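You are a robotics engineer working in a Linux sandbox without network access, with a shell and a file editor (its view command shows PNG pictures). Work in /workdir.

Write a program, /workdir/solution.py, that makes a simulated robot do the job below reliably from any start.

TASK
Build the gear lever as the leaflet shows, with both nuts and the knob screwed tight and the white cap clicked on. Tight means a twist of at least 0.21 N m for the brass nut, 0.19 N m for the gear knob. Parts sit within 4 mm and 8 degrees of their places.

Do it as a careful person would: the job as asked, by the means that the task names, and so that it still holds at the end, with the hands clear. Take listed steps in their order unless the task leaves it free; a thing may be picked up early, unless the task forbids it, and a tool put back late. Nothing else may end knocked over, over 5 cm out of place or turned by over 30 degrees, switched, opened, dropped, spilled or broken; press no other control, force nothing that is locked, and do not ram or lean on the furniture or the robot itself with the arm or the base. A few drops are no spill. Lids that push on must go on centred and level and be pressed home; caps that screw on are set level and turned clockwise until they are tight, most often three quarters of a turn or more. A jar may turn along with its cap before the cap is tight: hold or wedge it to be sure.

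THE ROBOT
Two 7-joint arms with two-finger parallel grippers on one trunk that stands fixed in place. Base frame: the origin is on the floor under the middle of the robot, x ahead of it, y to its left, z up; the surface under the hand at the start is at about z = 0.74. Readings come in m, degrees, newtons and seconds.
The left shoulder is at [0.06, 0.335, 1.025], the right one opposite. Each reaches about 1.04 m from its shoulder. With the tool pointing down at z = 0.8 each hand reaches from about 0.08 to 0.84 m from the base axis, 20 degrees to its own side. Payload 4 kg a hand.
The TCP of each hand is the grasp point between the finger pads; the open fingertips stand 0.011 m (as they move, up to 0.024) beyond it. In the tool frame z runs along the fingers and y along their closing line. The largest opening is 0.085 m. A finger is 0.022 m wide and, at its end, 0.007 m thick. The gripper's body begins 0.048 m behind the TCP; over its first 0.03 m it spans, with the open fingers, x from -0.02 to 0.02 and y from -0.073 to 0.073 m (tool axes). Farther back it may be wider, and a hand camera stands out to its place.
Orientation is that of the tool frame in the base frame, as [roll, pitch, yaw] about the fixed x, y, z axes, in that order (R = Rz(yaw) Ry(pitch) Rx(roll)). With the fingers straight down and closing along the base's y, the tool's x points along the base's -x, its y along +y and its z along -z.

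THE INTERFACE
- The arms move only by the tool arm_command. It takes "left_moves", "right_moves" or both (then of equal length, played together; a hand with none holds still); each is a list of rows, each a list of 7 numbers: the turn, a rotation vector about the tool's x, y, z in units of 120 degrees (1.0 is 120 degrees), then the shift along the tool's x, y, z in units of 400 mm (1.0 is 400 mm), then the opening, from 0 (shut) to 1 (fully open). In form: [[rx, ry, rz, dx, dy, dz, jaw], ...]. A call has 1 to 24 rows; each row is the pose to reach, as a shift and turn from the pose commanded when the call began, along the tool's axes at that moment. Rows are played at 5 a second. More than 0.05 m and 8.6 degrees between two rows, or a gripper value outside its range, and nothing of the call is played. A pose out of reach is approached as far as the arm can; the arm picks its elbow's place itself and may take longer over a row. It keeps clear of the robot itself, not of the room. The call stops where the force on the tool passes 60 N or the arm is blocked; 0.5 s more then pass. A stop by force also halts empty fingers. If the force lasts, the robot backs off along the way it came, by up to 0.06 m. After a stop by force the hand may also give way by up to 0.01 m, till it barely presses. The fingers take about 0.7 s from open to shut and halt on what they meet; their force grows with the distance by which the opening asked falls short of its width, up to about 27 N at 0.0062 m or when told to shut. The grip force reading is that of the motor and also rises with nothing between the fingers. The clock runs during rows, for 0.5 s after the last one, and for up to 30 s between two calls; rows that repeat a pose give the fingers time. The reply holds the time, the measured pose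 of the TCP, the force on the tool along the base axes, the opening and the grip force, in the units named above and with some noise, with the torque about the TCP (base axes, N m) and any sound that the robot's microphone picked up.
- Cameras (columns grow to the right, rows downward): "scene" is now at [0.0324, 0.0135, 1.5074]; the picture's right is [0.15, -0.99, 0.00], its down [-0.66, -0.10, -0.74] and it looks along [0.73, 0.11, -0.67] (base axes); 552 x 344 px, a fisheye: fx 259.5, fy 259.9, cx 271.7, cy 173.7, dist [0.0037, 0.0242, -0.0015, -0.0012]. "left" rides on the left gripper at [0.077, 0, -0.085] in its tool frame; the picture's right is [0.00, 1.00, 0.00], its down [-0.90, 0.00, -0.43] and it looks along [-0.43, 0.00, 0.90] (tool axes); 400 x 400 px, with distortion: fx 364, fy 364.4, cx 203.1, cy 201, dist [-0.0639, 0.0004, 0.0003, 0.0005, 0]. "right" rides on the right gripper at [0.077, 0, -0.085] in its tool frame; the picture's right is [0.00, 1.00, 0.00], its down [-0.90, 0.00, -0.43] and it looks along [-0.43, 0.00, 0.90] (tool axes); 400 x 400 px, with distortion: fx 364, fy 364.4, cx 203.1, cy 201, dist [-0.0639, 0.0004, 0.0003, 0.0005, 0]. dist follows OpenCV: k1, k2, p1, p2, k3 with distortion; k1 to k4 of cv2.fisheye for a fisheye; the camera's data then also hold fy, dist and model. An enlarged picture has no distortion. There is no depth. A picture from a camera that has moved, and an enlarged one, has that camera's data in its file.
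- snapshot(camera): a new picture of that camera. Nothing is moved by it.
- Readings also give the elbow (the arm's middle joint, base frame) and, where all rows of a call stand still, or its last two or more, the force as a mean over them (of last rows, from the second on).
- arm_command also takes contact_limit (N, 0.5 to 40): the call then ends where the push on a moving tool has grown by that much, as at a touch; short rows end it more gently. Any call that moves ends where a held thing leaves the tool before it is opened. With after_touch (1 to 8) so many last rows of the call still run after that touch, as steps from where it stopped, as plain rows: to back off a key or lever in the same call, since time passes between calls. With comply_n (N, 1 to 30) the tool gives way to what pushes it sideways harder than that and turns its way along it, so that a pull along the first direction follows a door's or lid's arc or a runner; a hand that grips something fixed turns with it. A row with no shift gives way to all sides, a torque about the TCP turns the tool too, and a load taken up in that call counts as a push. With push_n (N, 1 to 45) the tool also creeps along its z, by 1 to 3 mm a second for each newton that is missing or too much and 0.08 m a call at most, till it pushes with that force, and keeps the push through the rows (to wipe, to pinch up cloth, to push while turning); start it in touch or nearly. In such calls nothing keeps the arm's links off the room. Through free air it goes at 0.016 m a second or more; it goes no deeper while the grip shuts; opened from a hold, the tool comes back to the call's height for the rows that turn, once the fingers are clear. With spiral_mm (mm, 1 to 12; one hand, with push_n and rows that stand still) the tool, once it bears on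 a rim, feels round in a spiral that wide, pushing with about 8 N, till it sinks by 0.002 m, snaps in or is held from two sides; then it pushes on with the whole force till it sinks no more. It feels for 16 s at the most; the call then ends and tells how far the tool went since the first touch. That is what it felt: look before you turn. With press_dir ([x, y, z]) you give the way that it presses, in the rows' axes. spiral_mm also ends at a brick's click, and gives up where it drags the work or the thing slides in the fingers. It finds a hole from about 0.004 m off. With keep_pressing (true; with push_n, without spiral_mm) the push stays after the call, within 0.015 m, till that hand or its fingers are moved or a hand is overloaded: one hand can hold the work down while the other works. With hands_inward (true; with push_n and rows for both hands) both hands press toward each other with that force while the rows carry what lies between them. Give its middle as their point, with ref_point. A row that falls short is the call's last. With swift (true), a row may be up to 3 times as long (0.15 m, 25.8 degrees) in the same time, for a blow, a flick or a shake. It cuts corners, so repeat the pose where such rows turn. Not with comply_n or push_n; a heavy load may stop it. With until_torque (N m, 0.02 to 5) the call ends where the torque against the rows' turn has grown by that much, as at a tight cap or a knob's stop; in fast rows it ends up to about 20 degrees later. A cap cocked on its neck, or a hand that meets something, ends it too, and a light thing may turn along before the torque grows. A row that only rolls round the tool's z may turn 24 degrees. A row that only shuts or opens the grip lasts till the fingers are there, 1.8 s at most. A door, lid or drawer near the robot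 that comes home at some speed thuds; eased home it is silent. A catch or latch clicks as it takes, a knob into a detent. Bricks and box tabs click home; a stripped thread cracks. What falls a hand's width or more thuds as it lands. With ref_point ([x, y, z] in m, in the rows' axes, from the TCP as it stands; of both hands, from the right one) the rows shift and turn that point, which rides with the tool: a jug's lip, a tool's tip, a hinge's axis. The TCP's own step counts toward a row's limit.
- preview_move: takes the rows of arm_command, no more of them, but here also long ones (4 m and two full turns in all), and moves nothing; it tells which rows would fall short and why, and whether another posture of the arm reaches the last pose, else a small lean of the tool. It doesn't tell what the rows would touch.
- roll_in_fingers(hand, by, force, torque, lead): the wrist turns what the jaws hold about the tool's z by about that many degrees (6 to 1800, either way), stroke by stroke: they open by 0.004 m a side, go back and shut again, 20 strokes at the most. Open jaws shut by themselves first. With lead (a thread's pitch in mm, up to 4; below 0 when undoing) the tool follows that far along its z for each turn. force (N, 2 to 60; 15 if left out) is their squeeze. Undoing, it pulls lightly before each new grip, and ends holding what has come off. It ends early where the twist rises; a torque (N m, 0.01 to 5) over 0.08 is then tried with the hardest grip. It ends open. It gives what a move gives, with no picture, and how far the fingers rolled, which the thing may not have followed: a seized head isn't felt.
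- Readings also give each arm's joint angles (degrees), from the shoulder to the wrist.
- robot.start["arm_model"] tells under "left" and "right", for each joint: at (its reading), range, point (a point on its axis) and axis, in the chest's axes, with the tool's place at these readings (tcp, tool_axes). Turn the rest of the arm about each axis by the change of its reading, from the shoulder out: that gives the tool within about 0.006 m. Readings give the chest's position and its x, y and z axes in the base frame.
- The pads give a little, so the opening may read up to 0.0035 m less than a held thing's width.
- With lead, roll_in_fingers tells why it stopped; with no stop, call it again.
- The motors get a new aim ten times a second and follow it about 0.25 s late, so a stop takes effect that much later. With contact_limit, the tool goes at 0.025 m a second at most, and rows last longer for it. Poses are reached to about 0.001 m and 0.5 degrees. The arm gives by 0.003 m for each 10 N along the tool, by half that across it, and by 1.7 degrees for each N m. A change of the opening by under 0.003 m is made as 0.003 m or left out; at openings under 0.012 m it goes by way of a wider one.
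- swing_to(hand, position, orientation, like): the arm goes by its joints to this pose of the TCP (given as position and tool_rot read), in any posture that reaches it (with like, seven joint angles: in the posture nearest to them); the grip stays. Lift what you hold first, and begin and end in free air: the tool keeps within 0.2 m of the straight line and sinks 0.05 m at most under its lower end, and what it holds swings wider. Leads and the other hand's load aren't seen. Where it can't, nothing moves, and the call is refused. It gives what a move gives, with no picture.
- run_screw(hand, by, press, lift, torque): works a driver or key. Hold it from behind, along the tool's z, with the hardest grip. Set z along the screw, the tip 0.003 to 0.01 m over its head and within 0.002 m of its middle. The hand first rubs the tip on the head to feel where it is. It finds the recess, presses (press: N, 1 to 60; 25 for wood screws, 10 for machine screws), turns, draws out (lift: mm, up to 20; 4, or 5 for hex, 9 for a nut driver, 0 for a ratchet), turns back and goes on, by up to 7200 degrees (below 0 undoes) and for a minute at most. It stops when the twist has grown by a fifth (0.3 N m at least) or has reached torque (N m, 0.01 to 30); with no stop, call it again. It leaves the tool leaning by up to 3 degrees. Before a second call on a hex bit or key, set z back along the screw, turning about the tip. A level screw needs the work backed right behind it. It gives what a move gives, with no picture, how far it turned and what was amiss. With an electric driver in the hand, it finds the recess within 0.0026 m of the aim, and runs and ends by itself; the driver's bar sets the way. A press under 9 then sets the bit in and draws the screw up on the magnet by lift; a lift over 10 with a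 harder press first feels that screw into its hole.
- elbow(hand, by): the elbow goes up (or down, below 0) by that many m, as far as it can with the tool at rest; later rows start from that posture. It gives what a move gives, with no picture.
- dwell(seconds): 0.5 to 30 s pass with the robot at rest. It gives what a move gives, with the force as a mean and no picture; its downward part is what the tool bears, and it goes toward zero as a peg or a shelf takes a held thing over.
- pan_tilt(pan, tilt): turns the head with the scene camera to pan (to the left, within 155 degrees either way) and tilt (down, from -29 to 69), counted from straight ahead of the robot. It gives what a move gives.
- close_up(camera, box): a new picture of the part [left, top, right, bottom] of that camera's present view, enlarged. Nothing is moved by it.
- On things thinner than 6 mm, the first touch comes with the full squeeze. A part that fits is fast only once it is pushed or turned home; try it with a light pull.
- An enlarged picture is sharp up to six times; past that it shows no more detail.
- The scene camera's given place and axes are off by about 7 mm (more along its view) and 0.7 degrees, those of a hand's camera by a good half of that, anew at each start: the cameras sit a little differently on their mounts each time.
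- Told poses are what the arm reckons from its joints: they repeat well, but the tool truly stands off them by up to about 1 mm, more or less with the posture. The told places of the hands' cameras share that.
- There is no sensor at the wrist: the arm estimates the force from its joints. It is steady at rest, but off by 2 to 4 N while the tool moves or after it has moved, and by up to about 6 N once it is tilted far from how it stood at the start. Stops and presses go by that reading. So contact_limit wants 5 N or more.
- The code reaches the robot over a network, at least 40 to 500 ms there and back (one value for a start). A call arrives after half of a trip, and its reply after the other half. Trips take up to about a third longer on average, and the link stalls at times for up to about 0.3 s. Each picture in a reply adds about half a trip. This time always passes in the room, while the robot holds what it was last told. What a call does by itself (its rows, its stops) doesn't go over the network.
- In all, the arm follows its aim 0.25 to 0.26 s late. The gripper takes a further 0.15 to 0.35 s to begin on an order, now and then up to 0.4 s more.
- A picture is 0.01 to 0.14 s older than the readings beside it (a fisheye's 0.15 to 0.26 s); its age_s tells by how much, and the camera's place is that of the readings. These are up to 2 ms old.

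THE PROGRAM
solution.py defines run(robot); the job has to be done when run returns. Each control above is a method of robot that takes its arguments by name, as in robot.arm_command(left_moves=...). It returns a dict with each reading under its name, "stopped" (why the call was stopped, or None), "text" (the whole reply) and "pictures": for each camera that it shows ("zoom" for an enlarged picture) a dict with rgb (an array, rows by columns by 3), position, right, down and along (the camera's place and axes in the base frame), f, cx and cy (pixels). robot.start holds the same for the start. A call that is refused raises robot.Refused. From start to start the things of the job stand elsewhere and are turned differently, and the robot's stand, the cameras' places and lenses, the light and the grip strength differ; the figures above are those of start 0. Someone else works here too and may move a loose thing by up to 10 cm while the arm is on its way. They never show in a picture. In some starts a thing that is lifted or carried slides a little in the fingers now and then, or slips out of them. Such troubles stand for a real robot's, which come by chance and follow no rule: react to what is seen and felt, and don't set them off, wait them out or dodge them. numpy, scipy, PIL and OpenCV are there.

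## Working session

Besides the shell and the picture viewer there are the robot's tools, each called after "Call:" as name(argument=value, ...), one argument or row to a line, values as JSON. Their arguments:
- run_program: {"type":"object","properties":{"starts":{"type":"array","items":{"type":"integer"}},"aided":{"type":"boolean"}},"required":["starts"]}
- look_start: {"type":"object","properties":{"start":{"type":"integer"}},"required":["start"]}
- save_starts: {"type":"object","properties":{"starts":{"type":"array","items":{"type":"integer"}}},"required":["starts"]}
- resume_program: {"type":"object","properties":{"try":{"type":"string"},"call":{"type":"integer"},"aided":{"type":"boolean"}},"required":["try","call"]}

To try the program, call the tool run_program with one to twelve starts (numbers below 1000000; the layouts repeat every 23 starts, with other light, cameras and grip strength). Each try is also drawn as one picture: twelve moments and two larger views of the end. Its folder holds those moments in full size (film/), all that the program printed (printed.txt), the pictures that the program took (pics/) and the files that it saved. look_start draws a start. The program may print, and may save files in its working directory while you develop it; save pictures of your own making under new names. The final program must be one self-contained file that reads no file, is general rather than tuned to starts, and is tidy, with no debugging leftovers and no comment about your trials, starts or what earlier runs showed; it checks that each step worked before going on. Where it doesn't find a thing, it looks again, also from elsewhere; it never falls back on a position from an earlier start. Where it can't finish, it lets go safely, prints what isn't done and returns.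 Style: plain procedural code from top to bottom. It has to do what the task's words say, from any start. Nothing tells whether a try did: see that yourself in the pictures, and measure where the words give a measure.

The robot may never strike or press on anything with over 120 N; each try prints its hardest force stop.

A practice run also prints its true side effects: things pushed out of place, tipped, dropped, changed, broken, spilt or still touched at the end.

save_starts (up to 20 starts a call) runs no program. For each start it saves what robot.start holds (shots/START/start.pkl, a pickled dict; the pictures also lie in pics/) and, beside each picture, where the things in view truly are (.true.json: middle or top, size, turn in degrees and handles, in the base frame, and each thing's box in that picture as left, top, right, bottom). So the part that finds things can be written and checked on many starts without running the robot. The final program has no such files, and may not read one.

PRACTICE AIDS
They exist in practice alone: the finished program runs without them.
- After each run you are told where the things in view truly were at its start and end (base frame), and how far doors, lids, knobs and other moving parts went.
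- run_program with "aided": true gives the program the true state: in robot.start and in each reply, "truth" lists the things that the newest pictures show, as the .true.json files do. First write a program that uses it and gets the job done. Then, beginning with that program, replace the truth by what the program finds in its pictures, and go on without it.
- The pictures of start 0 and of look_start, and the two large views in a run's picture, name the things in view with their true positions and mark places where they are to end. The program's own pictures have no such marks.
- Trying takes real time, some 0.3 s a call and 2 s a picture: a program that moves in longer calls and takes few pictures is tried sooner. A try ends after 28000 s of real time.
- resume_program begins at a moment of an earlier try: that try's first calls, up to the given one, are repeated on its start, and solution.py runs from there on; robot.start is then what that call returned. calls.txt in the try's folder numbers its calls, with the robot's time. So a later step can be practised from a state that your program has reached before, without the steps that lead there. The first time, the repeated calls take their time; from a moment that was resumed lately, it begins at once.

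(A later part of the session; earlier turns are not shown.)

```bash
cd /workdir; cat src/e_room.py src/f_arm.py src/g_look.py
```

```text
# ---------------------------------------------------------------- room for the gripper

MAP_CORNER = np.array([0.1, -1.0])
MAP_CELLS = (1050, 2000)
# The left arm: its shoulder, the lengths of upper arm, forearm and hand, and the joints' ranges. The right one mirrors it.
SHOULDER = np.array([0.06, 0.335, 1.025])
LINKS = (0.4207, 0.3143, 0.3095)
RANGES = np.array([175, 126, 175, 145, 175, 117, 175])


def gripper_points(opening):
    """Points on the gripper's skin in the tool frame, closest together on the fingers."""
    key = 'gripper', round(opening * 2000)
    if key not in S:
        points = []
        for i, (middle, half, spacing) in enumerate(zip(*gripper_boxes(opening), (4, 5, 7, 9, 10, 15, 12, 20, 30))):
            cube = np.stack(np.meshgrid(*[np.linspace(-1, 1, int(2000 * h / spacing) + 2) for h in half]), -1).reshape(-1, 3)
            skin = middle + half * cube[np.abs(cube).max(1) == 1]
            points += [skin, skin * [1, -1, 1]] if i < 4 else [skin]
        S[key] = np.concatenate(points).astype(np.float32)
    return S[key]


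def hand_points(hand):
    """Points on a gripper as it stands and on what it holds, in its tool frame."""
    points = gripper_points(max(S['opening'][hand], width(hand)))[::3]
    if hand in S['held']:
        name, grip = S['held'][hand]
        points = np.r_[points, carried(grip, skin_of(SHAPES[name])[::5])]
    return points


def map_cells(points):
    return tuple(np.clip((points[..., k] - MAP_CORNER[k]) * 1000, 0, MAP_CELLS[k] - 1).astype(np.int32) for k in (0, 1))


def right_wall():
    """The y of the wall beyond the shirts, which lie next to the right board; till that is found, it is taken to be near."""
    return min([pose[1, 3] for name, pose in S['fixtures'].items() if 'board' in name] + [-0.2]) - 0.46


def relief(without=None, hand=None):
    """A map, in cells of 1 mm, of how high the known things stand: all but one part, and with one hand."""
    things = [*S['fixtures'].items(), *(part for part in S['parts'] if part is not without)]
    points = [carried(pose, np.r_[solid['skin'], solid['edges'][:, 0]] + solid['at']) for name, pose in things for solid in SHAPES[name]]
    points = np.concatenate(points + [carried(tool(hand), hand_points(hand)) if hand else np.zeros((0, 3))])
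    heights = np.full(MAP_CELLS, TABLE, np.float32)
    np.maximum.at(heights, map_cells(points), points[:, 2].astype(np.float32))
    behind = S['fixtures']['leaflet'][0, 3] + 0.16 if 'leaflet' in S['fixtures'] else 0.95
    row, column = map_cells(np.array([behind, right_wall()]))
    heights[row:], heights[:, :column] = 2.0, 2.0
    return cv2.morphologyEx(heights, cv2.MORPH_CLOSE, np.ones((5, 5)))


def padded(heights, margin):
    """The map with everything wider by margin (mm) and a little higher; narrower if it is below zero."""
    brush = cv2.getStructuringElement(cv2.MORPH_ELLIPSE if margin < 6 else cv2.MORPH_RECT, (2 * abs(margin) + 1,) * 2)
    return (cv2.dilate if margin > 0 else cv2.erode)(heights, brush) + np.float32(margin / 1000 if margin > 6 else min(margin, 3) / 2000)


def intrusion(heights, poses, points):
    """For each tool pose: how far it would have to rise for these points to clear the map."""
    poses = np.asarray(poses, np.float32)
    world = points.astype(np.float32) @ poses[:, :3, :3].transpose(0, 2, 1) + poses[:, None, :3, 3]
    return (heights[map_cells(world)] - world[..., 2]).max(1)


def gap_to_gripper(opening, poses, points):
    """For each tool pose, given in another gripper's frame: how far these points stay from that gripper."""
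    poses = np.asarray(poses, np.float32)
    x, y, z = np.moveaxis(points @ poses[:, :3, :3].transpose(0, 2, 1) + poses[:, None, :3, 3], 2, 0)
    gap = np.full(len(poses), np.inf)
    for m, h in zip(*np.float32(gripper_boxes(opening))):
        outside = np.maximum(np.maximum(abs(x - m[0]) - h[0], abs(abs(y) - m[1]) - h[1]), abs(z - m[2]) - h[2])
        gap = np.minimum(gap, outside.min(1))
    return gap


def postures(hand, poses):
    """For each tool pose: how awkward it is for the arm (over 100: out of reach), and the arm's joint angles.

    The arm picks its elbow's place itself, so a pose has to suit it with the elbow in, up and out."""
    upper, fore, _ = LINKS
    mirror = np.array([1.0, SIDE[hand], 1.0])
    x, z, position = (np.asarray(poses)[:, None, :3, k] * mirror for k in (0, 2, 3))
    reach = position - LINKS[2] * z - SHOULDER
    span = np.linalg.norm(reach, axis=-1, keepdims=True)
    along = reach / span
    above = unit(UP - along * along[..., 2:])
    swivel = np.radians([[-10.0], [8.0], [30.0]])
    foot = np.clip((upper ** 2 - fore ** 2 + span ** 2) / (2 * span), -upper, upper)
    elbow = foot * along + np.sqrt(upper ** 2 - foot ** 2) * (np.cos(swivel) * above + np.sin(swivel) * np.cross(above, along))
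    ex, ey, ez = np.eye(3)
    angles = []
    for link in (unit(elbow), unit(reach - elbow), z + 0 * elbow):
        a = np.arctan2((link * ey).sum(-1), (link * ex).sum(-1))[..., None]
        b = np.arccos(np.clip((link * ez).sum(-1), -1, 1))[..., None]
        ex, ey = np.cos(a) * ex + np.sin(a) * ey, np.cos(a) * ey - np.sin(a) * ex
        ex, ez = np.cos(b) * ex - np.sin(b) * ez, link
        angles += [a, b]
    angles = np.degrees(np.concatenate(angles + [np.arctan2(-(x * ey).sum(-1), -(x * ex).sum(-1))[..., None]], -1))
    slack = ([150, 120, 150, 140, 140, 114, 162] - np.abs(angles[:, 1])).min(1)
    bend, span = angles[..., 5].min(1), span[:, 0, 0]
    to_wall = SIDE[hand] * (SHOULDER[1] + elbow[:, 2, 1]) - right_wall()
    strain = np.array([1 - slack / 25, (35 - bend) / 12, (span - 0.68) / 0.023, (0.15 - to_wall) / 0.04])
    beyond = (slack < 0) | (bend < 16) | (span > 0.726) | (span < 0.3) | (to_wall < 0.08)
    return (np.clip(strain, 0, 2) ** 2).sum(0) + 100 * beyond, angles[:, 1] * [-1, 1, 1, 1, 1, 1, 1]


def chain(angles):
    """For rows of joint angles of a left arm: the joints' axes, and a point on each of them, the TCP last."""
    ex, ey, ez = np.eye(3)[:, None] + np.zeros((len(angles), 3))
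    angles = np.radians(angles * [-1, 1, 1, 1, 1, 1, 1]).T[..., None]
    axes, points = [-ez], [SHOULDER + 0 * ez]
    for length, a, b in zip(LINKS, angles[0::2], angles[1::2]):
        ex, ey = np.cos(a) * ex + np.sin(a) * ey, np.cos(a) * ey - np.sin(a) * ex
        ex, ez = np.cos(b) * ex - np.sin(b) * ez, np.cos(b) * ez + np.sin(b) * ex
        axes += [ey, ez]
        points += [points[-1], points[-1] + length * ez]
    return np.stack(axes, 1), np.stack(points, 1)


def elbow_sag(points):
    """For the joints' points of chain: by how many degrees the elbow has rolled from the top of its circle, and how far (m) it is below that."""
    along = unit(points[:, 4] - SHOULDER)
    spoke = points[:, 2] - SHOULDER
    spoke = spoke - along * (spoke * along).sum(1, keepdims=True)
    top = unit(UP - along * along[:, 2:]) * np.linalg.norm(spoke, axis=1, keepdims=True)
    return np.degrees(np.arccos(np.clip((unit(spoke) * unit(top)).sum(1), -1, 1))), (top - spoke)[:, 2]


def joint_strain(hand, ways):
    """How awkward each list of tool poses is for the arm, which follows it with the least motion of its joints."""
    rows = max(map(len, ways))
    poses = np.array([[tool(hand)] + way + way[-1:] * (rows - len(way)) for way in ways])
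    turns = poses[:, 1:, :3, :3] @ poses[:, :-1, :3, :3].transpose(0, 1, 3, 2)
    moves = np.c_[np.diff(poses[..., :3, 3], axis=1), Rotation.from_matrix(turns.reshape(-1, 3, 3)).as_rotvec().reshape(len(ways), rows, 3)]
    moves *= [1, SIDE[hand], 1, SIDE[hand], 1, SIDE[hand]]
    angles, strain = np.tile(joints(hand), (len(ways), 1)), np.zeros(len(ways))
    for i in range(rows):
        change = 0.0
        for _ in range(2):
            axes, points = chain(angles + change / 2)
            J = np.c_[np.cross(axes, points[:, -1:] - points), axes]
            change = np.degrees(J @ np.linalg.solve(J.transpose(0, 2, 1) @ J + 1e-5 * np.eye(6), moves[:, i, :, None]))[..., 0]
        angles = angles + change
        trouble = [1 - (RANGES - np.abs(angles)).min(1) / 8, (22 - np.abs(angles[:, 5])) / 8, (12 - angles[:, 3]) / 4, (elbow_sag(points)[0] - 35) / 12,
                   (right_wall() + 0.14 - SIDE[hand] * points[:, 2, 1]) / 0.02, np.abs(change).max(1) / 12 - 1]
        strain += (np.clip(trouble, 0, 5) ** 2).sum(0) * (i < np.array([len(way) + 3 for way in ways]))
    return strain


# ---------------------------------------------------------------- moving the arms

def call(control, **arguments):
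    """Uses a control of the robot and keeps its readings."""
    try:
        reply = getattr(S['robot'], control)(**arguments)
    except S['robot'].Refused as refusal:
        raise RuntimeError(f'{control} was refused: {refusal}') from None
    if 'left_position' in reply:
        S['now'] = reply
    return reply


def tool(hand):
    T = shift(np.array(S['now'][hand + '_position']))
    T[:3, :3] = Rotation.from_euler('xyz', S['now'][hand + '_tool_rot'], degrees=True).as_matrix()
    return T


def width(hand):
    return S['now'][hand + '_width']


def joints(hand):
    return np.array(S['now'][hand + '_joint angles'])


def row(hand, step=np.eye(4), opening=None):
    """One row of arm_command; the jaws keep their last order unless a new opening is given."""
    if opening is not None:
        S['opening'][hand] = float(np.clip(opening, 0, FULL_OPENING))
    return [*(turn_vector(step) / 120).tolist(), *(step[:3, 3] / 0.4).tolist(), S['opening'][hand] / FULL_OPENING]


def command(hand, rows, **options):
    """Plays rows for one hand; gives why they were stopped, if they were."""
    return call('arm_command', **{hand + '_moves': rows}, **options)['stopped']


def jaws(hand, opening):
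    command(hand, [row(hand, opening=opening)])


def play(hand, poses, **options):
    """Leads the TCP through poses in as many calls as it takes; gives why it was stopped, if it was."""
    start = tool(hand)
    while poses:
        steps = [inverse(start) @ pose for pose in poses[:24]]
        count = next((i for i, step in enumerate(steps) if np.linalg.norm(turn_vector(step)) > 150), len(steps))
        stopped = command(hand, [row(hand, step) for step in steps[:count]], **options)
        if stopped:
            return stopped
        start, poses = poses[count - 1], poses[count:]
    return None


def roll_between(start, end):
    return heading(inverse(turn(swing(start[:3, 2], end[:3, 2])) @ start) @ end)


def between(start, end, roll, share):
    """A pose part of the way along a straight line; the tool's z swings the short way while the tool rolls about it."""
    attitude = turn(swing(start[:3, 2], end[:3, 2]), share) @ start @ turn('z', roll * share)
    return placed(attitude, (start + share * (end - start))[:3, 3])


def line(start, end, step=0.04, roll=None):
    roll = roll_between(start, end) if roll is None else roll
    bend = np.linalg.norm(swing(start[:3, 2], end[:3, 2]))
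    count = int(np.ceil(max(np.linalg.norm((end - start)[:3, 3]) / step, np.hypot(bend, roll) / 7.8, 1)))
    return [between(start, end, roll, (i + 1) / count) for i in range(count)]


def arrive(hand, poses):
    """Plays poses through free air and makes sure that the hand got to the last."""
    stopped = play(hand, poses + poses[-1:])
    if stopped:
        raise RuntimeError(f'the {hand} hand was stopped: {stopped}')
    miss = inverse(poses[-1]) @ tool(hand)
    if np.linalg.norm(miss[:3, 3]) > 0.008 or np.linalg.norm(turn_vector(miss)) > 4:
        raise RuntimeError(f'the {hand} hand fell short of its aim')


def glide(hand, goal, step=0.03):
    arrive(hand, line(tool(hand), goal, step))


def settle(hand, goal):
    """Glides to a pose and takes out what the arm lags behind it."""
    glide(hand, goal, 0.02)
    for _ in range(3):
        if np.linalg.norm((tool(hand) - goal)[:3, 3]) < 0.0003:
            break
        play(hand, [goal] * 2)


def feel(hand, goal, force=10):
    """Goes slowly toward a pose till the push has grown by force; gives how far it stayed short."""
    stopped = play(hand, line(tool(hand), goal, 0.005), contact_limit=force)
    if stopped and 'left the tool' in stopped:
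        raise RuntimeError('the part slipped out of the fingers')
    return np.linalg.norm((tool(hand) - goal)[:3, 3]) if stopped else 0.0


def within_reach(hand, pose):
    """The pose, drawn in level toward the shoulder if the arm is too short for it."""
    reach = pose[:3, 3] - LINKS[2] * pose[:3, 2] - SHOULDER * [1, SIDE[hand], 1]
    excess = np.hypot(*reach[:2]) - np.sqrt(max(0.715 ** 2 - reach[2] ** 2, 0.1))
    return shift(-max(excess, 0) * unit(reach * [1, 1, 0])) @ pose


def ways_to(hand, goal):
    """Some ways to a goal, as lists of poses: straight, or up and over a bend, with the tool as it comes or upright there."""
    start = tool(hand)
    unwound = SIDE[hand] * (postures(hand, [goal])[1][0, 6] - joints(hand)[6])
    short = roll_between(start, goal)
    ways = []
    for roll in sorted((short - 360, short, short + 360), key=lambda roll: abs(roll - unwound))[:1 + (joints(hand)[5] < 10)]:
        ways.append(line(start, goal, roll=roll))
        for rise in (0, 0.04, 0.08, 0.13, 0.2):
            first, last = (within_reach(hand, shift(0, 0, max(start[2, 3], goal[2, 3]) + rise - pose[2, 3]) @ pose) for pose in (start, goal))
            half = between(first, last, roll, 0.5)
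            for bend in (half, placed(turn(swing(half[:3, 2], -UP)) @ half, half[:3, 3]))[:1 + (lean(-half[:3, 2]) > 10)]:
                for back in (-0.1, 0, 0.12, 0.24):
                    middle = within_reach(hand, shift(-back, 0, 0) @ bend)
                    legs = [(a, b, roll / 2 + (roll_between(a, b) - roll / 2 + 180) % 360 - 180) for a, b in ((first, middle), (middle, last))]
                    ways.append(line(start, first) + [pose for a, b, part in legs for pose in line(a, b, roll=part)] + line(last, goal))
    return ways


def route(hand, goal):
    """The way to a goal that is shortest and easiest for the arm while it keeps clear of everything known."""
    ways, points, heights = ways_to(hand, goal), hand_points(hand), relief(hand=OTHER[hand])
    near, far = padded(heights, 4), padded(heights, 18)
    best = np.inf, None
    for cost, poses in sorted(zip(joint_strain(hand, ways) + [len(way) for way in ways], ways), key=lambda way: way[0]):
        if cost < best[0]:
            dense = np.r_[poses, (np.array([tool(hand)] + poses[:-1]) + poses) / 2]
            cost += 6 * (intrusion(far, dense, points) > 0).sum() + 200 * (intrusion(near, dense, points) > 0).sum()
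            best = min(best, (cost, poses), key=lambda way: way[0])
    return best[1]


def raise_elbow(hand):
    """Brings the elbow back up where it has rolled aside."""
    for _ in range(2):
        (degrees,), (below,) = elbow_sag(chain(joints(hand)[None])[1])
        if degrees > 22:
            call('elbow', hand=hand, by=float(below * (1 - (9 / degrees) ** 2)))


def untangle(hand):
    """If the wrist has flipped over, swings the arm to a plain posture over the free table, where that can be done."""
    if joints(hand)[5] < 0:
        goal = shift(0.5, 0.25 * SIDE[hand], 1.04) @ tool_down(0)
        play(hand, route(hand, goal))
        with suppress(RuntimeError):
            call('swing_to', hand=hand, position=goal[:3, 3].tolist(), orientation=[180.0, 0.0, 0.0], like=postures(hand, [goal])[1][0].tolist())


def reach_for(hand, goal):
    untangle(hand)
    raise_elbow(hand)
    arrive(hand, route(hand, goal))
    raise_elbow(hand)


def park(hand):
    """Takes a hand out to its own side, where the other one cannot meet it."""
    goal = shift(0.42, 0.03 + 0.43 * SIDE[hand], 1.02) @ tool_down(20 * SIDE[hand])
    if np.linalg.norm((tool(hand) - goal)[:3, 3]) > 0.02:
        reach_for(hand, goal)


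def travel(hand, goal):
    """Takes a hand to a pose, with the other one out of the way unless that holds something."""
    if OTHER[hand] not in S['held']:
        park(OTHER[hand])
    reach_for(hand, goal)


# ---------------------------------------------------------------- looking

def zoom(hand, box):
    """A view of a part of a hand camera's field."""
    picture = call('close_up', camera=hand, box=[int(edge) for edge in box])['pictures']['zoom']
    return {'hand': hand, 'rgb': picture['rgb'], 'f': picture['f'], 'centre': np.array([picture['cx'], picture['cy']]),
            'told': told_camera(picture), 'grippers': [(tool(side), width(side)) for side in SIDE]}


def look(hand, target, size):
    """An enlarged view, about size wide, of a point that the hand's camera faces."""
    x, y, z = carried(inverse(camera({'hand': hand, 'told': tool(hand) @ LENS})), target)
    half = np.clip(182 * size / z, 34, 200)
    u, v = np.clip(200 + 364 * np.array([x, y]) / z * (1 - 0.064 * (x * x + y * y) / z ** 2), half, 400 - half)
    return zoom(hand, [u - half, v - half, u + half, v + half]) | {'distance': z}


def overview(hand):
    """The whole field of a hand's camera at twice its sharpness, joined from four enlarged views."""
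    quarters = [zoom(hand, [u, v, u + 210, v + 210]) for v in (0, 190) for u in (0, 190)]
    joined, filled = np.zeros((756, 756, 3), np.float32), np.zeros((756, 756), bool)
    for quarter in quarters:
        scale = quarters[0]['f'] / quarter['f']
        warp = np.c_[scale * np.eye(2), 378 - scale * quarter['centre']]
        new = cv2.warpAffine(quarter['rgb'], warp, (756, 756), borderMode=cv2.BORDER_REPLICATE).astype(np.float32)
        own = cv2.warpAffine(np.ones(quarter['rgb'].shape[:2], np.uint8), warp, (756, 756), flags=cv2.INTER_NEAREST) > 0
        if (own & filled).any():
            new *= joined[own & filled].mean() / new[own & filled].mean()
        joined[own | ~filled] = new[own | ~filled]
        filled |= own
    return quarters[0] | {'rgb': np.clip(joined, 0, 255).astype(np.uint8), 'centre': np.array([378.0, 378.0]), 'distance': 0.45}


def survey(hand, nearer=0.0):
    """Overviews of a hand's side of the table."""
    views = []
    for x, y in ((0.68, 0.42), (0.59, 0.3), (0.68, 0.17), (0.59, 0.04)):
        attitude = tool_down(0, 25.5)
        station = np.array([x - nearer, y * SIDE[hand], TABLE + 0.45])
        travel(hand, placed(attitude, station - attitude[:3, :3] @ LENS[:3, 3]))
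        views.append(overview(hand))
    return views


def sight_from(azimuth, slant):
    return (turn('z', azimuth) @ turn('y', slant))[:3, 2]


def toward_shoulder(hand, point):
    return np.degrees(np.arctan2(SHOULDER[1] * SIDE[hand] - point[1], SHOULDER[0] - point[0]))


def look_round(hand, target, size, sights, many, without=None):
    """Views of a point along the first few of these sights that are open and within the hand's reach."""
    views, heights = [], relief(without, OTHER[hand])
    clear, nearest = padded(relief(None, OTHER[hand]), 22), max(0.2, 1.4 * size)
    for sight in sights:
        ray = target + sight * np.arange(0.008, nearest, 0.002)[:, None]
        if len(views) == many or (OTHER[hand] not in S['held'] and (heights[map_cells(ray)] > ray[:, 2]).sum() > 3):
            continue
        ranges = np.repeat(nearest + np.array([0, 0.05, 0.12]), 12)
        poses = [shift(target + sight * distance) @ turn(swing(UP, -sight)) @ turn('z', 30 * i) @ inverse(LENS) for i, distance in enumerate(ranges)]
        cost, angles = postures(hand, poses)
        cost += 15 * ranges + np.abs(angles - joints(hand)).max(1) / 100 + np.abs(angles[:, 6]) / 200
        cost += 100 * (intrusion(clear, poses, hand_points(hand)) > 0)
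        if cost.min() < 100:
            travel(hand, poses[cost.argmin()])
            views.append(look(hand, target, size))
    if not views:
        raise RuntimeError('there is no open view')
    return views


def sights_from_above(hand, target):
    home = toward_shoulder(hand, target)
    return [sight_from(home + side, slant) for side, slant in
            ((-65, 38), (0, 12), (65, 38), (0, 42), (-30, 30), (30, 30), (-120, 22), (120, 22), (0, 25))]


def calibrate(hand):
    """Measures how a hand's camera sits on its mount, from views of the housing with the wrist turned."""
    pose, views = S['fixtures']['housing'], []
    target = pose[:3, 3] + UP * 0.05
    for roll, tilt, distance in ((0, 35, 0.22), (-100, 20, 0.27), (100, 20, 0.27), (0, 50, 0.4)):
        attitude = tool_down(toward_shoulder(hand, target) + 180, tilt) @ turn('z', roll * SIDE[hand])
        travel(hand, within_reach(hand, placed(attitude, target - carried(attitude @ LENS, UP * distance))))
        views.append(look(hand, target, 0.2))
    for reach in (10.0, 3.0):
        pose, score = fit(SHAPES['housing'], pose, views, (10, 10, 0.02, 0.01, 0.01, 5), reach, mount=hand)
    if score < 0.3:
        S['mount'][hand] = np.zeros(6)
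        del S['fixtures']['housing']
        raise RuntimeError('the housing is not where it seemed to be')
    S['fixtures']['housing'] = pose


def nearer_hand(point):
    return 'left' if point[1] > 0 else 'right'


def close_look(part):
    """Close views of a loose part."""
    name, target = part[0], centre(*part)
    hand = nearer_hand(target)
    if width(hand) < 0.06:
        jaws(hand, FULL_OPENING)
    return look_round(hand, target, 0.19 if name in KEYED else 0.09, sights_from_above(hand, target), 3, part)


def refind(part, views):
    """The best score and pose of a loose part that lies near its last known place, in any attitude."""
    name, (x, y, _) = part[0], centre(*part)
    reach = 0.036 if name == 'lever' else 0.018
    offers = candidates(name, free_spots((x - reach, y - reach), (x + reach, y + reach)), views, 6) + [judged(*part, views)]
    score, pose = max((judged(name, pose, views, 1.0) for _, pose in sorted(offers, key=lambda offer: -offer[0])[:3]), key=lambda offer: offer[0])
    return score, tidied(name, pose)


def tidied(name, pose):
    """A part's pose with its y level if it is round, and flat on the table, a board or its rails if it nearly is."""
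    if name in TWO_WAY and pose[2, 2] < 0:
        pose = flipped(name, pose)
    if name != 'plate':
        pose = placed(turn('z', np.degrees(np.arctan2(pose[1, 2], pose[0, 2]))) @ turn('y', lean(pose[:3, 2])), pose[:3, 3])
    floor = min(TABLE + np.array([0, 0.01, 0.018]), key=lambda z: abs(z - pose[2, 3]))
    if lean(pose[:3, 2]) < 3.5 and abs(floor - pose[2, 3]) < 0.003:
        pose = placed(turn('z', heading(pose)), np.r_[centre(name, pose)[:2], floor])
    return pose
```

```bash
cd /workdir; cat src/h_grip.py
```

```text
# ---------------------------------------------------------------- choosing grips

# A step of the leaflet, in m: the part and its place along the housing; the height of its foot when it is seated, when
# it is just put on and when it is clear of its guide; and how far it may be left to slide down by itself.
Step = namedtuple('Step', 'name x seated put_on clear slide')
STEPS = [Step(name, *np.array(sizes) / 1000) for name, *sizes in (
    ('cream seat', 0, 38, 38, 46, 0), ('lever', 0, 16, 16, 60, 0), ('blue seat', 0, 55, 55, 173, 55), ('cushion', 0, 72, 72, 173, 55),
    ('spacer', -54, 45, 45, 109, 20), ('spacer', 54, 45, 45, 109, 20), ('plate', 0, 82, 82, 173, 13),
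    ('nut', -54, 88, 95.3, 109, 0), ('nut', 54, 88, 95.3, 109, 0), ('boot', 0, 88, 88, 173, 20), ('collar', 0, 120, 120, 173, 20),
    ('spring', 0, 136, 136, 173, 15), ('knob', 0, 155, 164, 173, 0), ('cap', 0, 189, 189, 200, 0))]
# The widest band of each part, where it is gripped: from and to which height it runs, and its width.
BANDS = {name: np.array(sizes) / 1000 for name, *sizes in (
    ('cream seat', 1, 16, 40), ('lever', 58, 138, 11.6), ('blue seat', 1, 16, 40), ('cushion', 1, 8, 38), ('spacer', 1, 36, 16),
    ('plate', 6, 17, 30), ('nut', 4.7, 14.3, 28), ('boot', 1, 9, 48), ('collar', 12.6, 15.4, 34), ('spring', 0, 18, 17),
    ('knob', 20, 26, 43), ('cap', 0, 9.7, 30))}
# Degrees that a part is turned as it is put in: till the tang meets its slot, or to start the thread.
SWEEPS = {'lever': 195, 'nut': 90, 'knob': 90}
TURNS = np.array([turn('z', -15 * i) for i in range(24)])
# What it costs to set a part down and grip it anew, and to pass it to the other hand.
SET_DOWN, HAND_OVER = 13.0, 26.0


def slant_of(grip):
    """Degrees between a part's axis and the gripper's; a grip is the tool's pose in the part's frame."""
    return lean(-grip[:3, 2])


def grips(name):
    """Grips that pinch a part's band, each after its cost: that of scant contact, or of a long part's pull."""
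    if ('grips', name) not in S:
        low, high, across = BANDS[name]
        tip, band, found = fingertip(across), UP * np.linspace(low, high, 60)[:, None], []
        for height in np.linspace(low, high, 2 + max(1, round((high - low) / 0.014)))[1:-1]:
            for slant in range(-165, 181, 15):
                for bite in (-0.002, 0.0, 0.002, 0.004, 0.006, 0.009):
                    grip = shift(0, 0, height) @ tool_down(0, slant) @ shift(0, 0, bite - tip)
                    x, _, z = carried(inverse(grip), band).T
                    contact = [((abs(x) < 0.011 - slip) & (z < tip - slip) & (z > tip - 0.0375)).mean() * (high - low) for slip in (0.001, 0.003)]
                    gap = gap_to_gripper(across + 0.01, [inverse(grip)], skin_of(SHAPES[name][-1 if name == 'plate' else 0:]))[0]
                    if contact[0] > 0.0015 and gap > 0.003:
                        pull = abs(height - 0.065) / 0.015 * (abs(slant) > 30) + 0.08 / contact[0] if name == 'lever' else 0.0
                        found.append((sum(0.008 / (length + 0.002) for length in contact) + pull, grip))
        S['grips', name] = found
    return S['grips', name]


def open_points(name, clearance):
    """Points on the gripper opened round a part, but as far ahead as its fingers reach when they are shut on it."""
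    across = BANDS[name][2]
    return gripper_points(across + 2 * clearance) + UP * (fingertip(across) - fingertip(across + 2 * clearance))


def place_of(step, foot):
    return S['fixtures']['housing'] @ shift(step.x, 0, foot)


def lookout(pose):
    """A pose from which the camera sees past what the hand holds onto the spot under the given pose."""
    return shift(UP * 0.02 - 0.035 * unit(pose[:3, 0] * [1, 1, 0])) @ pose


def turn_costs(hand, step, foot, grip, sweep, rooms):
    """For each of TURNS of a grip round a part's place: the cost of working there and on clockwise by sweep.

    rooms: a map that the gripper has to clear and a wider one that it had better clear."""
    poses = place_of(step, foot) @ TURNS @ grip
    raised = shift(0, 0, step.clear - foot) @ poses
    near, far = (intrusion(room, poses, open_points(step.name, 0.005)) for room in rooms)
    cost = np.maximum(postures(hand, poses)[0], postures(hand, raised)[0]) + 100 * (near > step.slide) + 30 * np.maximum(near, 0)
    cost += 2 * (far > max(near.min() + 0.012, step.slide)) + slant_of(grip) / (3.0 if sweep else 4.0)
    sight = np.minimum(postures(hand, [lookout(pose) for pose in raised])[0], 4)
    return np.max([np.roll(cost, -i) for i in range(sweep // 15 + 1)], 0) + sight


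def detour(name, grip):
    """The cost of getting on with a grip that doesn't serve to put the part in."""
    if name != 'lever' and slant_of(grip) < 53 and carried(grip, open_points(name, 0.005))[:, 2].min() > -0.002:
        return SET_DOWN + slant_of(grip) / 30
    return HAND_OVER + 100 * (slant_of(grip) < 70)


def onward_costs(hand, step, rooms):
    """All grips round a part, and for each the cost of getting the part to its place with this hand."""
    costs = []
    for cost, grip in grips(step.name):
        direct = np.full(len(TURNS), np.inf)
        if slant_of(grip) < 35:
            direct = turn_costs(hand, step, step.put_on, grip, SWEEPS.get(step.name, 0), rooms)
            direct = np.minimum(direct, np.roll(direct, len(TURNS) // 2) if step.name == 'plate' else direct.min())
        costs.append(cost + np.minimum(direct, detour(step.name, grip)))
    return np.concatenate([TURNS @ grip for _, grip in grips(step.name)]), np.concatenate(costs)


def choose_pick(part, step):
    """The best way to pick up a loose part: the hand, the part's pose, the grip and the fingers' clearance."""
    name, pose = part
    others, heights = relief(part), relief()
    rooms = padded(others, 3), padded(others, 8)
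    offers = {hand: onward_costs(hand, step, rooms) for hand in SIDE}
    every_grip = offers['left'][0]
    best = (100.0,)
    for pose in (pose, flipped(name, pose))[:1 + (name in TWO_WAY)]:
        poses = pose @ every_grip
        tilt = lean(-poses[:, :3, 2])
        usable = np.flatnonzero((tilt < 80) & (np.abs(poses[:, 2, 1]) < 0.45))
        poses = poses[usable]
        costs = np.array([offers[hand][1][usable] + np.maximum(*(postures(hand, shift(0, 0, z) @ poses)[0] for z in (0, 0.06)))
                          for hand in SIDE]) + (tilt[usable] / 35) ** 2 + 6 * np.abs(poses[:, 2, 1])
        costs += [tried_before(hand, poses) for hand in SIDE]
        for clearance, margin, penalty in ((0.009, 5, 0), (0.007, 3, 1), (0.005, 2, 3), (0.004, 1, 6), (0.003, 0, 14), (0.003, -2, 30)):
            room, order = padded(heights, margin), np.argsort(costs.min(0))
            for batch in np.array_split(order, len(order) // 100 + 1):
                batch = batch[costs[:, batch].min(0) + penalty < best[0]]
                clear = batch[intrusion(room, poses[batch], open_points(name, clearance)) < 0] if len(batch) else batch
                if len(clear):
                    i = clear[0]
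                    best = costs[:, i].min() + penalty, list(SIDE)[costs[:, i].argmin()], pose, every_grip[usable[i]], clearance
    if len(best) == 1:
        raise RuntimeError(f'there is no room to grip the {name}')
    return best[1:]


def tried_before(hand, poses):
    """A cost for tool poses that are like those at which this hand failed to grip."""
    cost = np.zeros(len(poses))
    for side, pose in S['failed']:
        alike = (np.abs(poses[:, :3, 1] @ pose[:3, 1]) > 0.9) & (np.linalg.norm(poses[:, :3, 3] - pose[:3, 3], axis=1) < 0.015)
        cost += 6 * alike * (side == hand)
    return cost


# ---------------------------------------------------------------- picking up and passing on

def holds(hand, name):
    """Whether the fingers stand as far apart as this part's band keeps them; the boot gives way."""
    return -0.004 - 0.007 * (name == 'boot') < width(hand) - BANDS[name][2] < 0.003


def rise(hand, by):
    glide(hand, shift(0, 0, by) @ tool(hand), 0.02)


def part_views(hand, name, pose):
    """Sharp views of a part in front of a hand."""
    focus = carried(pose, UP * 0.04) if name == 'lever' else centre(name, pose)
    return [look(hand, focus, 0.075)] + [look(hand, centre(name, pose), 0.19) for _ in range(name in KEYED)]


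def pinched(name, grip):
    """The point of a part's axis that lies between the pads."""
    low, high, across = BANDS[name]
    return UP * np.clip(carried(grip, UP * (fingertip(across) - 0.006))[2], low, high)


def body(name):
    """A part's solids as they are matched with pictures: without the lever's tang, whose spin is not known."""
    return SHAPES[name][:1 if name == 'lever' else None]


def measure_grip(hand):
    """Makes sure that a hand still holds its part, and measures how that sits in the fingers."""
    name, held = S['held'][hand]
    if not holds(hand, name):
        del S['held'][hand]
        raise RuntimeError(f'the {name} slipped out of the fingers')
    guess, pivot = tool(hand) @ held, pinched(name, inverse(held))
    views = part_views(hand, name, guess)
    kept = fit(body(name), guess, views, (2, 1, 0.1, 0.3, 0.3, 2), 1.5, tool(hand), pivot)
    slid = max((fit(body(name), guess, views, (5, 1, 5, 2, 15, 5), reach, tool(hand), pivot) for reach in (2.0, 5.0)), key=lambda found: found[1])
    pose, _ = slid if slid[1] > kept[1] + 0.03 else kept
    S['held'][hand] = name, inverse(tool(hand)) @ pose


def take(hand, name, pose, grip, clearance, way):
    """Looks at a part, comes at it along a way and shuts the fingers on it; backs off where that fails."""
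    across = BANDS[name][2]
    back = max(0.05, 0.035 + ((carried(pose, skin_of(SHAPES[name])) - carried(pose, pinched(name, grip))) @ -way).max() * (slant_of(grip) < 35))
    S['opening'][hand] = across + 2 * clearance
    travel(hand, within_reach(hand, shift(-back * way) @ pose @ grip))
    pose, score = fit(body(name), pose, part_views(hand, name, pose), (4, 4, 0.1, 1, 1, 2), 3.0, pivot=pinched(name, grip))
    if score < 0.15:
        raise RuntimeError(f'the {name} is no longer where it was')
    goal = pose @ grip
    settle(hand, shift((0.02 - back) * way) @ goal)
    short = feel(hand, goal)
    if short < 0.004:
        if short:
            glide(hand, shift(-0.001 * way) @ tool(hand))
        jaws(hand, 0.0)
    if short >= 0.004 or not holds(hand, name):
        S['failed'].append((hand, goal))
        jaws(hand, across + 2 * clearance)
        glide(hand, shift(-back * way) @ goal, 0.02)
        raise RuntimeError(f'the fingers missed the {name}')
    S['held'][hand] = name, inverse(tool(hand)) @ pose


def pick_up(part, step):
    hand, pose, grip, clearance = choose_pick(part, step)
    take(hand, part[0], pose, grip, clearance, -UP)
    S['parts'] = [other for other in S['parts'] if other is not part]
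    rise(hand, 0.045)


def let_go(hand, clearance=0.005):
    name, held = S['held'].pop(hand)
    jaws(hand, BANDS[name][2] + 2 * clearance)
    return name, tool(hand) @ held


def set_down(hand, attitude=np.eye(4)):
    """Stands a held part on the free table in front of the boards, where either hand can reach it."""
    name, held = S['held'][hand]
    skin = carried(attitude, skin_of(SHAPES[name]))
    spots = grid((0.36, -0.12), (0.47, 0.13), 0.04, TABLE - skin[:, 2].min())
    poses = np.concatenate([shift(spot) @ TURNS[::2] @ attitude @ inverse(held) for spot in spots])
    points, heights = hand_points(hand), relief()
    lowest = intrusion(heights, poses, open_points(name, 0.005)) + 0.001
    cost, angles = postures(hand, poses)
    cost += postures(hand, shift(0, 0, 0.07) @ poses)[0] + np.abs(angles - joints(hand)).max(1) / 100 + 300 * np.maximum(lowest, 0)
    cost += np.repeat(10 * np.linalg.norm(spots[:, :2] - [0.42, 0], axis=1) + 50 * (padded(heights, 60)[map_cells(spots)] > TABLE + 0.061), 12)
    cost += 100 * np.maximum(0, intrusion(padded(heights, 15), poses, points) - 0.02)
    goal = shift(0, 0, max(-0.001, lowest[cost.argmin()])) @ poses[cost.argmin()]
    travel(hand, shift(0, 0, 0.025) @ goal)
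    feel(hand, goal, 8)
    S['parts'].insert(0, let_go(hand))
    rise(hand, 0.06)


def choose_meeting(giver, step):
    """How to pass a part on: the giver's tool pose, and the taker's grip."""
    taker, (name, held), heights = OTHER[giver], S['held'][giver], relief()
    offers, costs = onward_costs(taker, step, (padded(heights, 3), padded(heights, 8)))
    order = np.argsort(costs)[:(costs < 100).sum()]
    options = []
    for batch in np.array_split(order, len(order) // 48 + 1):
        gaps = np.minimum(*(gap_to_gripper(BANDS[name][2] + 0.01, held @ offers[batch], open_points(name, c)[::2]) for c in (0, 0.007)))
        gaps = np.maximum(gaps, np.minimum(0.003, gap_to_gripper(BANDS[name][2], held @ offers[batch], open_points(name, 0)[::2])))
        options += [(costs[i] + 0.02 / gap, offers[i]) for i, gap in zip(batch, gaps) if gap > 0.002]
        if len(options) > 60:
            break
    attitudes = np.concatenate([turn('z', azimuth) @ turn('y', tilt) @ TURNS for tilt in (0, 30, 60, 90) for azimuth in range(0, 360, 45 if tilt else 360)])
    stands = shift(0.44, 0.0, 0.9) @ attitudes @ shift(-pinched(name, inverse(held)))
    room, away = padded(heights, 20), shift(0, 0, -0.12)
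    given = stands @ inverse(held)
    strain = postures(giver, given)[0] + postures(giver, given @ away)[0] + lean(stands[:, :3, 2]) / (10 if name == 'lever' else 60)
    stands, given, strain = (v[np.argsort(strain)[:150]] for v in (stands, given, strain))
    strain += 100 * (intrusion(room, given, hand_points(giver)) > 0)
    best = (100.0,)
    for cost, grip in options:
        taken = stands @ grip
        total = cost + strain + postures(taker, taken)[0] + postures(taker, taken @ away)[0] + 100 * (taken[:, 2, 2] > 0.01)
        total += np.maximum(0, 10 * SIDE[taker] * taken[:, 1, 2]) + np.maximum(0, 10 * SIDE[giver] * given[:, 1, 2])
        if total.min() < best[0]:
            best = total.min(), given[total.argmin()], grip
    if len(best) == 1:
        raise RuntimeError(f'there is no way to pass the {name} on')
    return best[1:]


def hand_over(giver, step):
    taker = OTHER[giver]
    given, grip = choose_meeting(giver, step)
    travel(giver, given)
    measure_grip(giver)
    name, held = S['held'][giver]
    pose = tool(giver) @ held
    take(taker, name, pose, grip, 0.007, (pose @ grip)[:3, 2])
    let_go(giver)
    glide(giver, tool(giver) @ shift(0, 0, -0.12), 0.02)
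```

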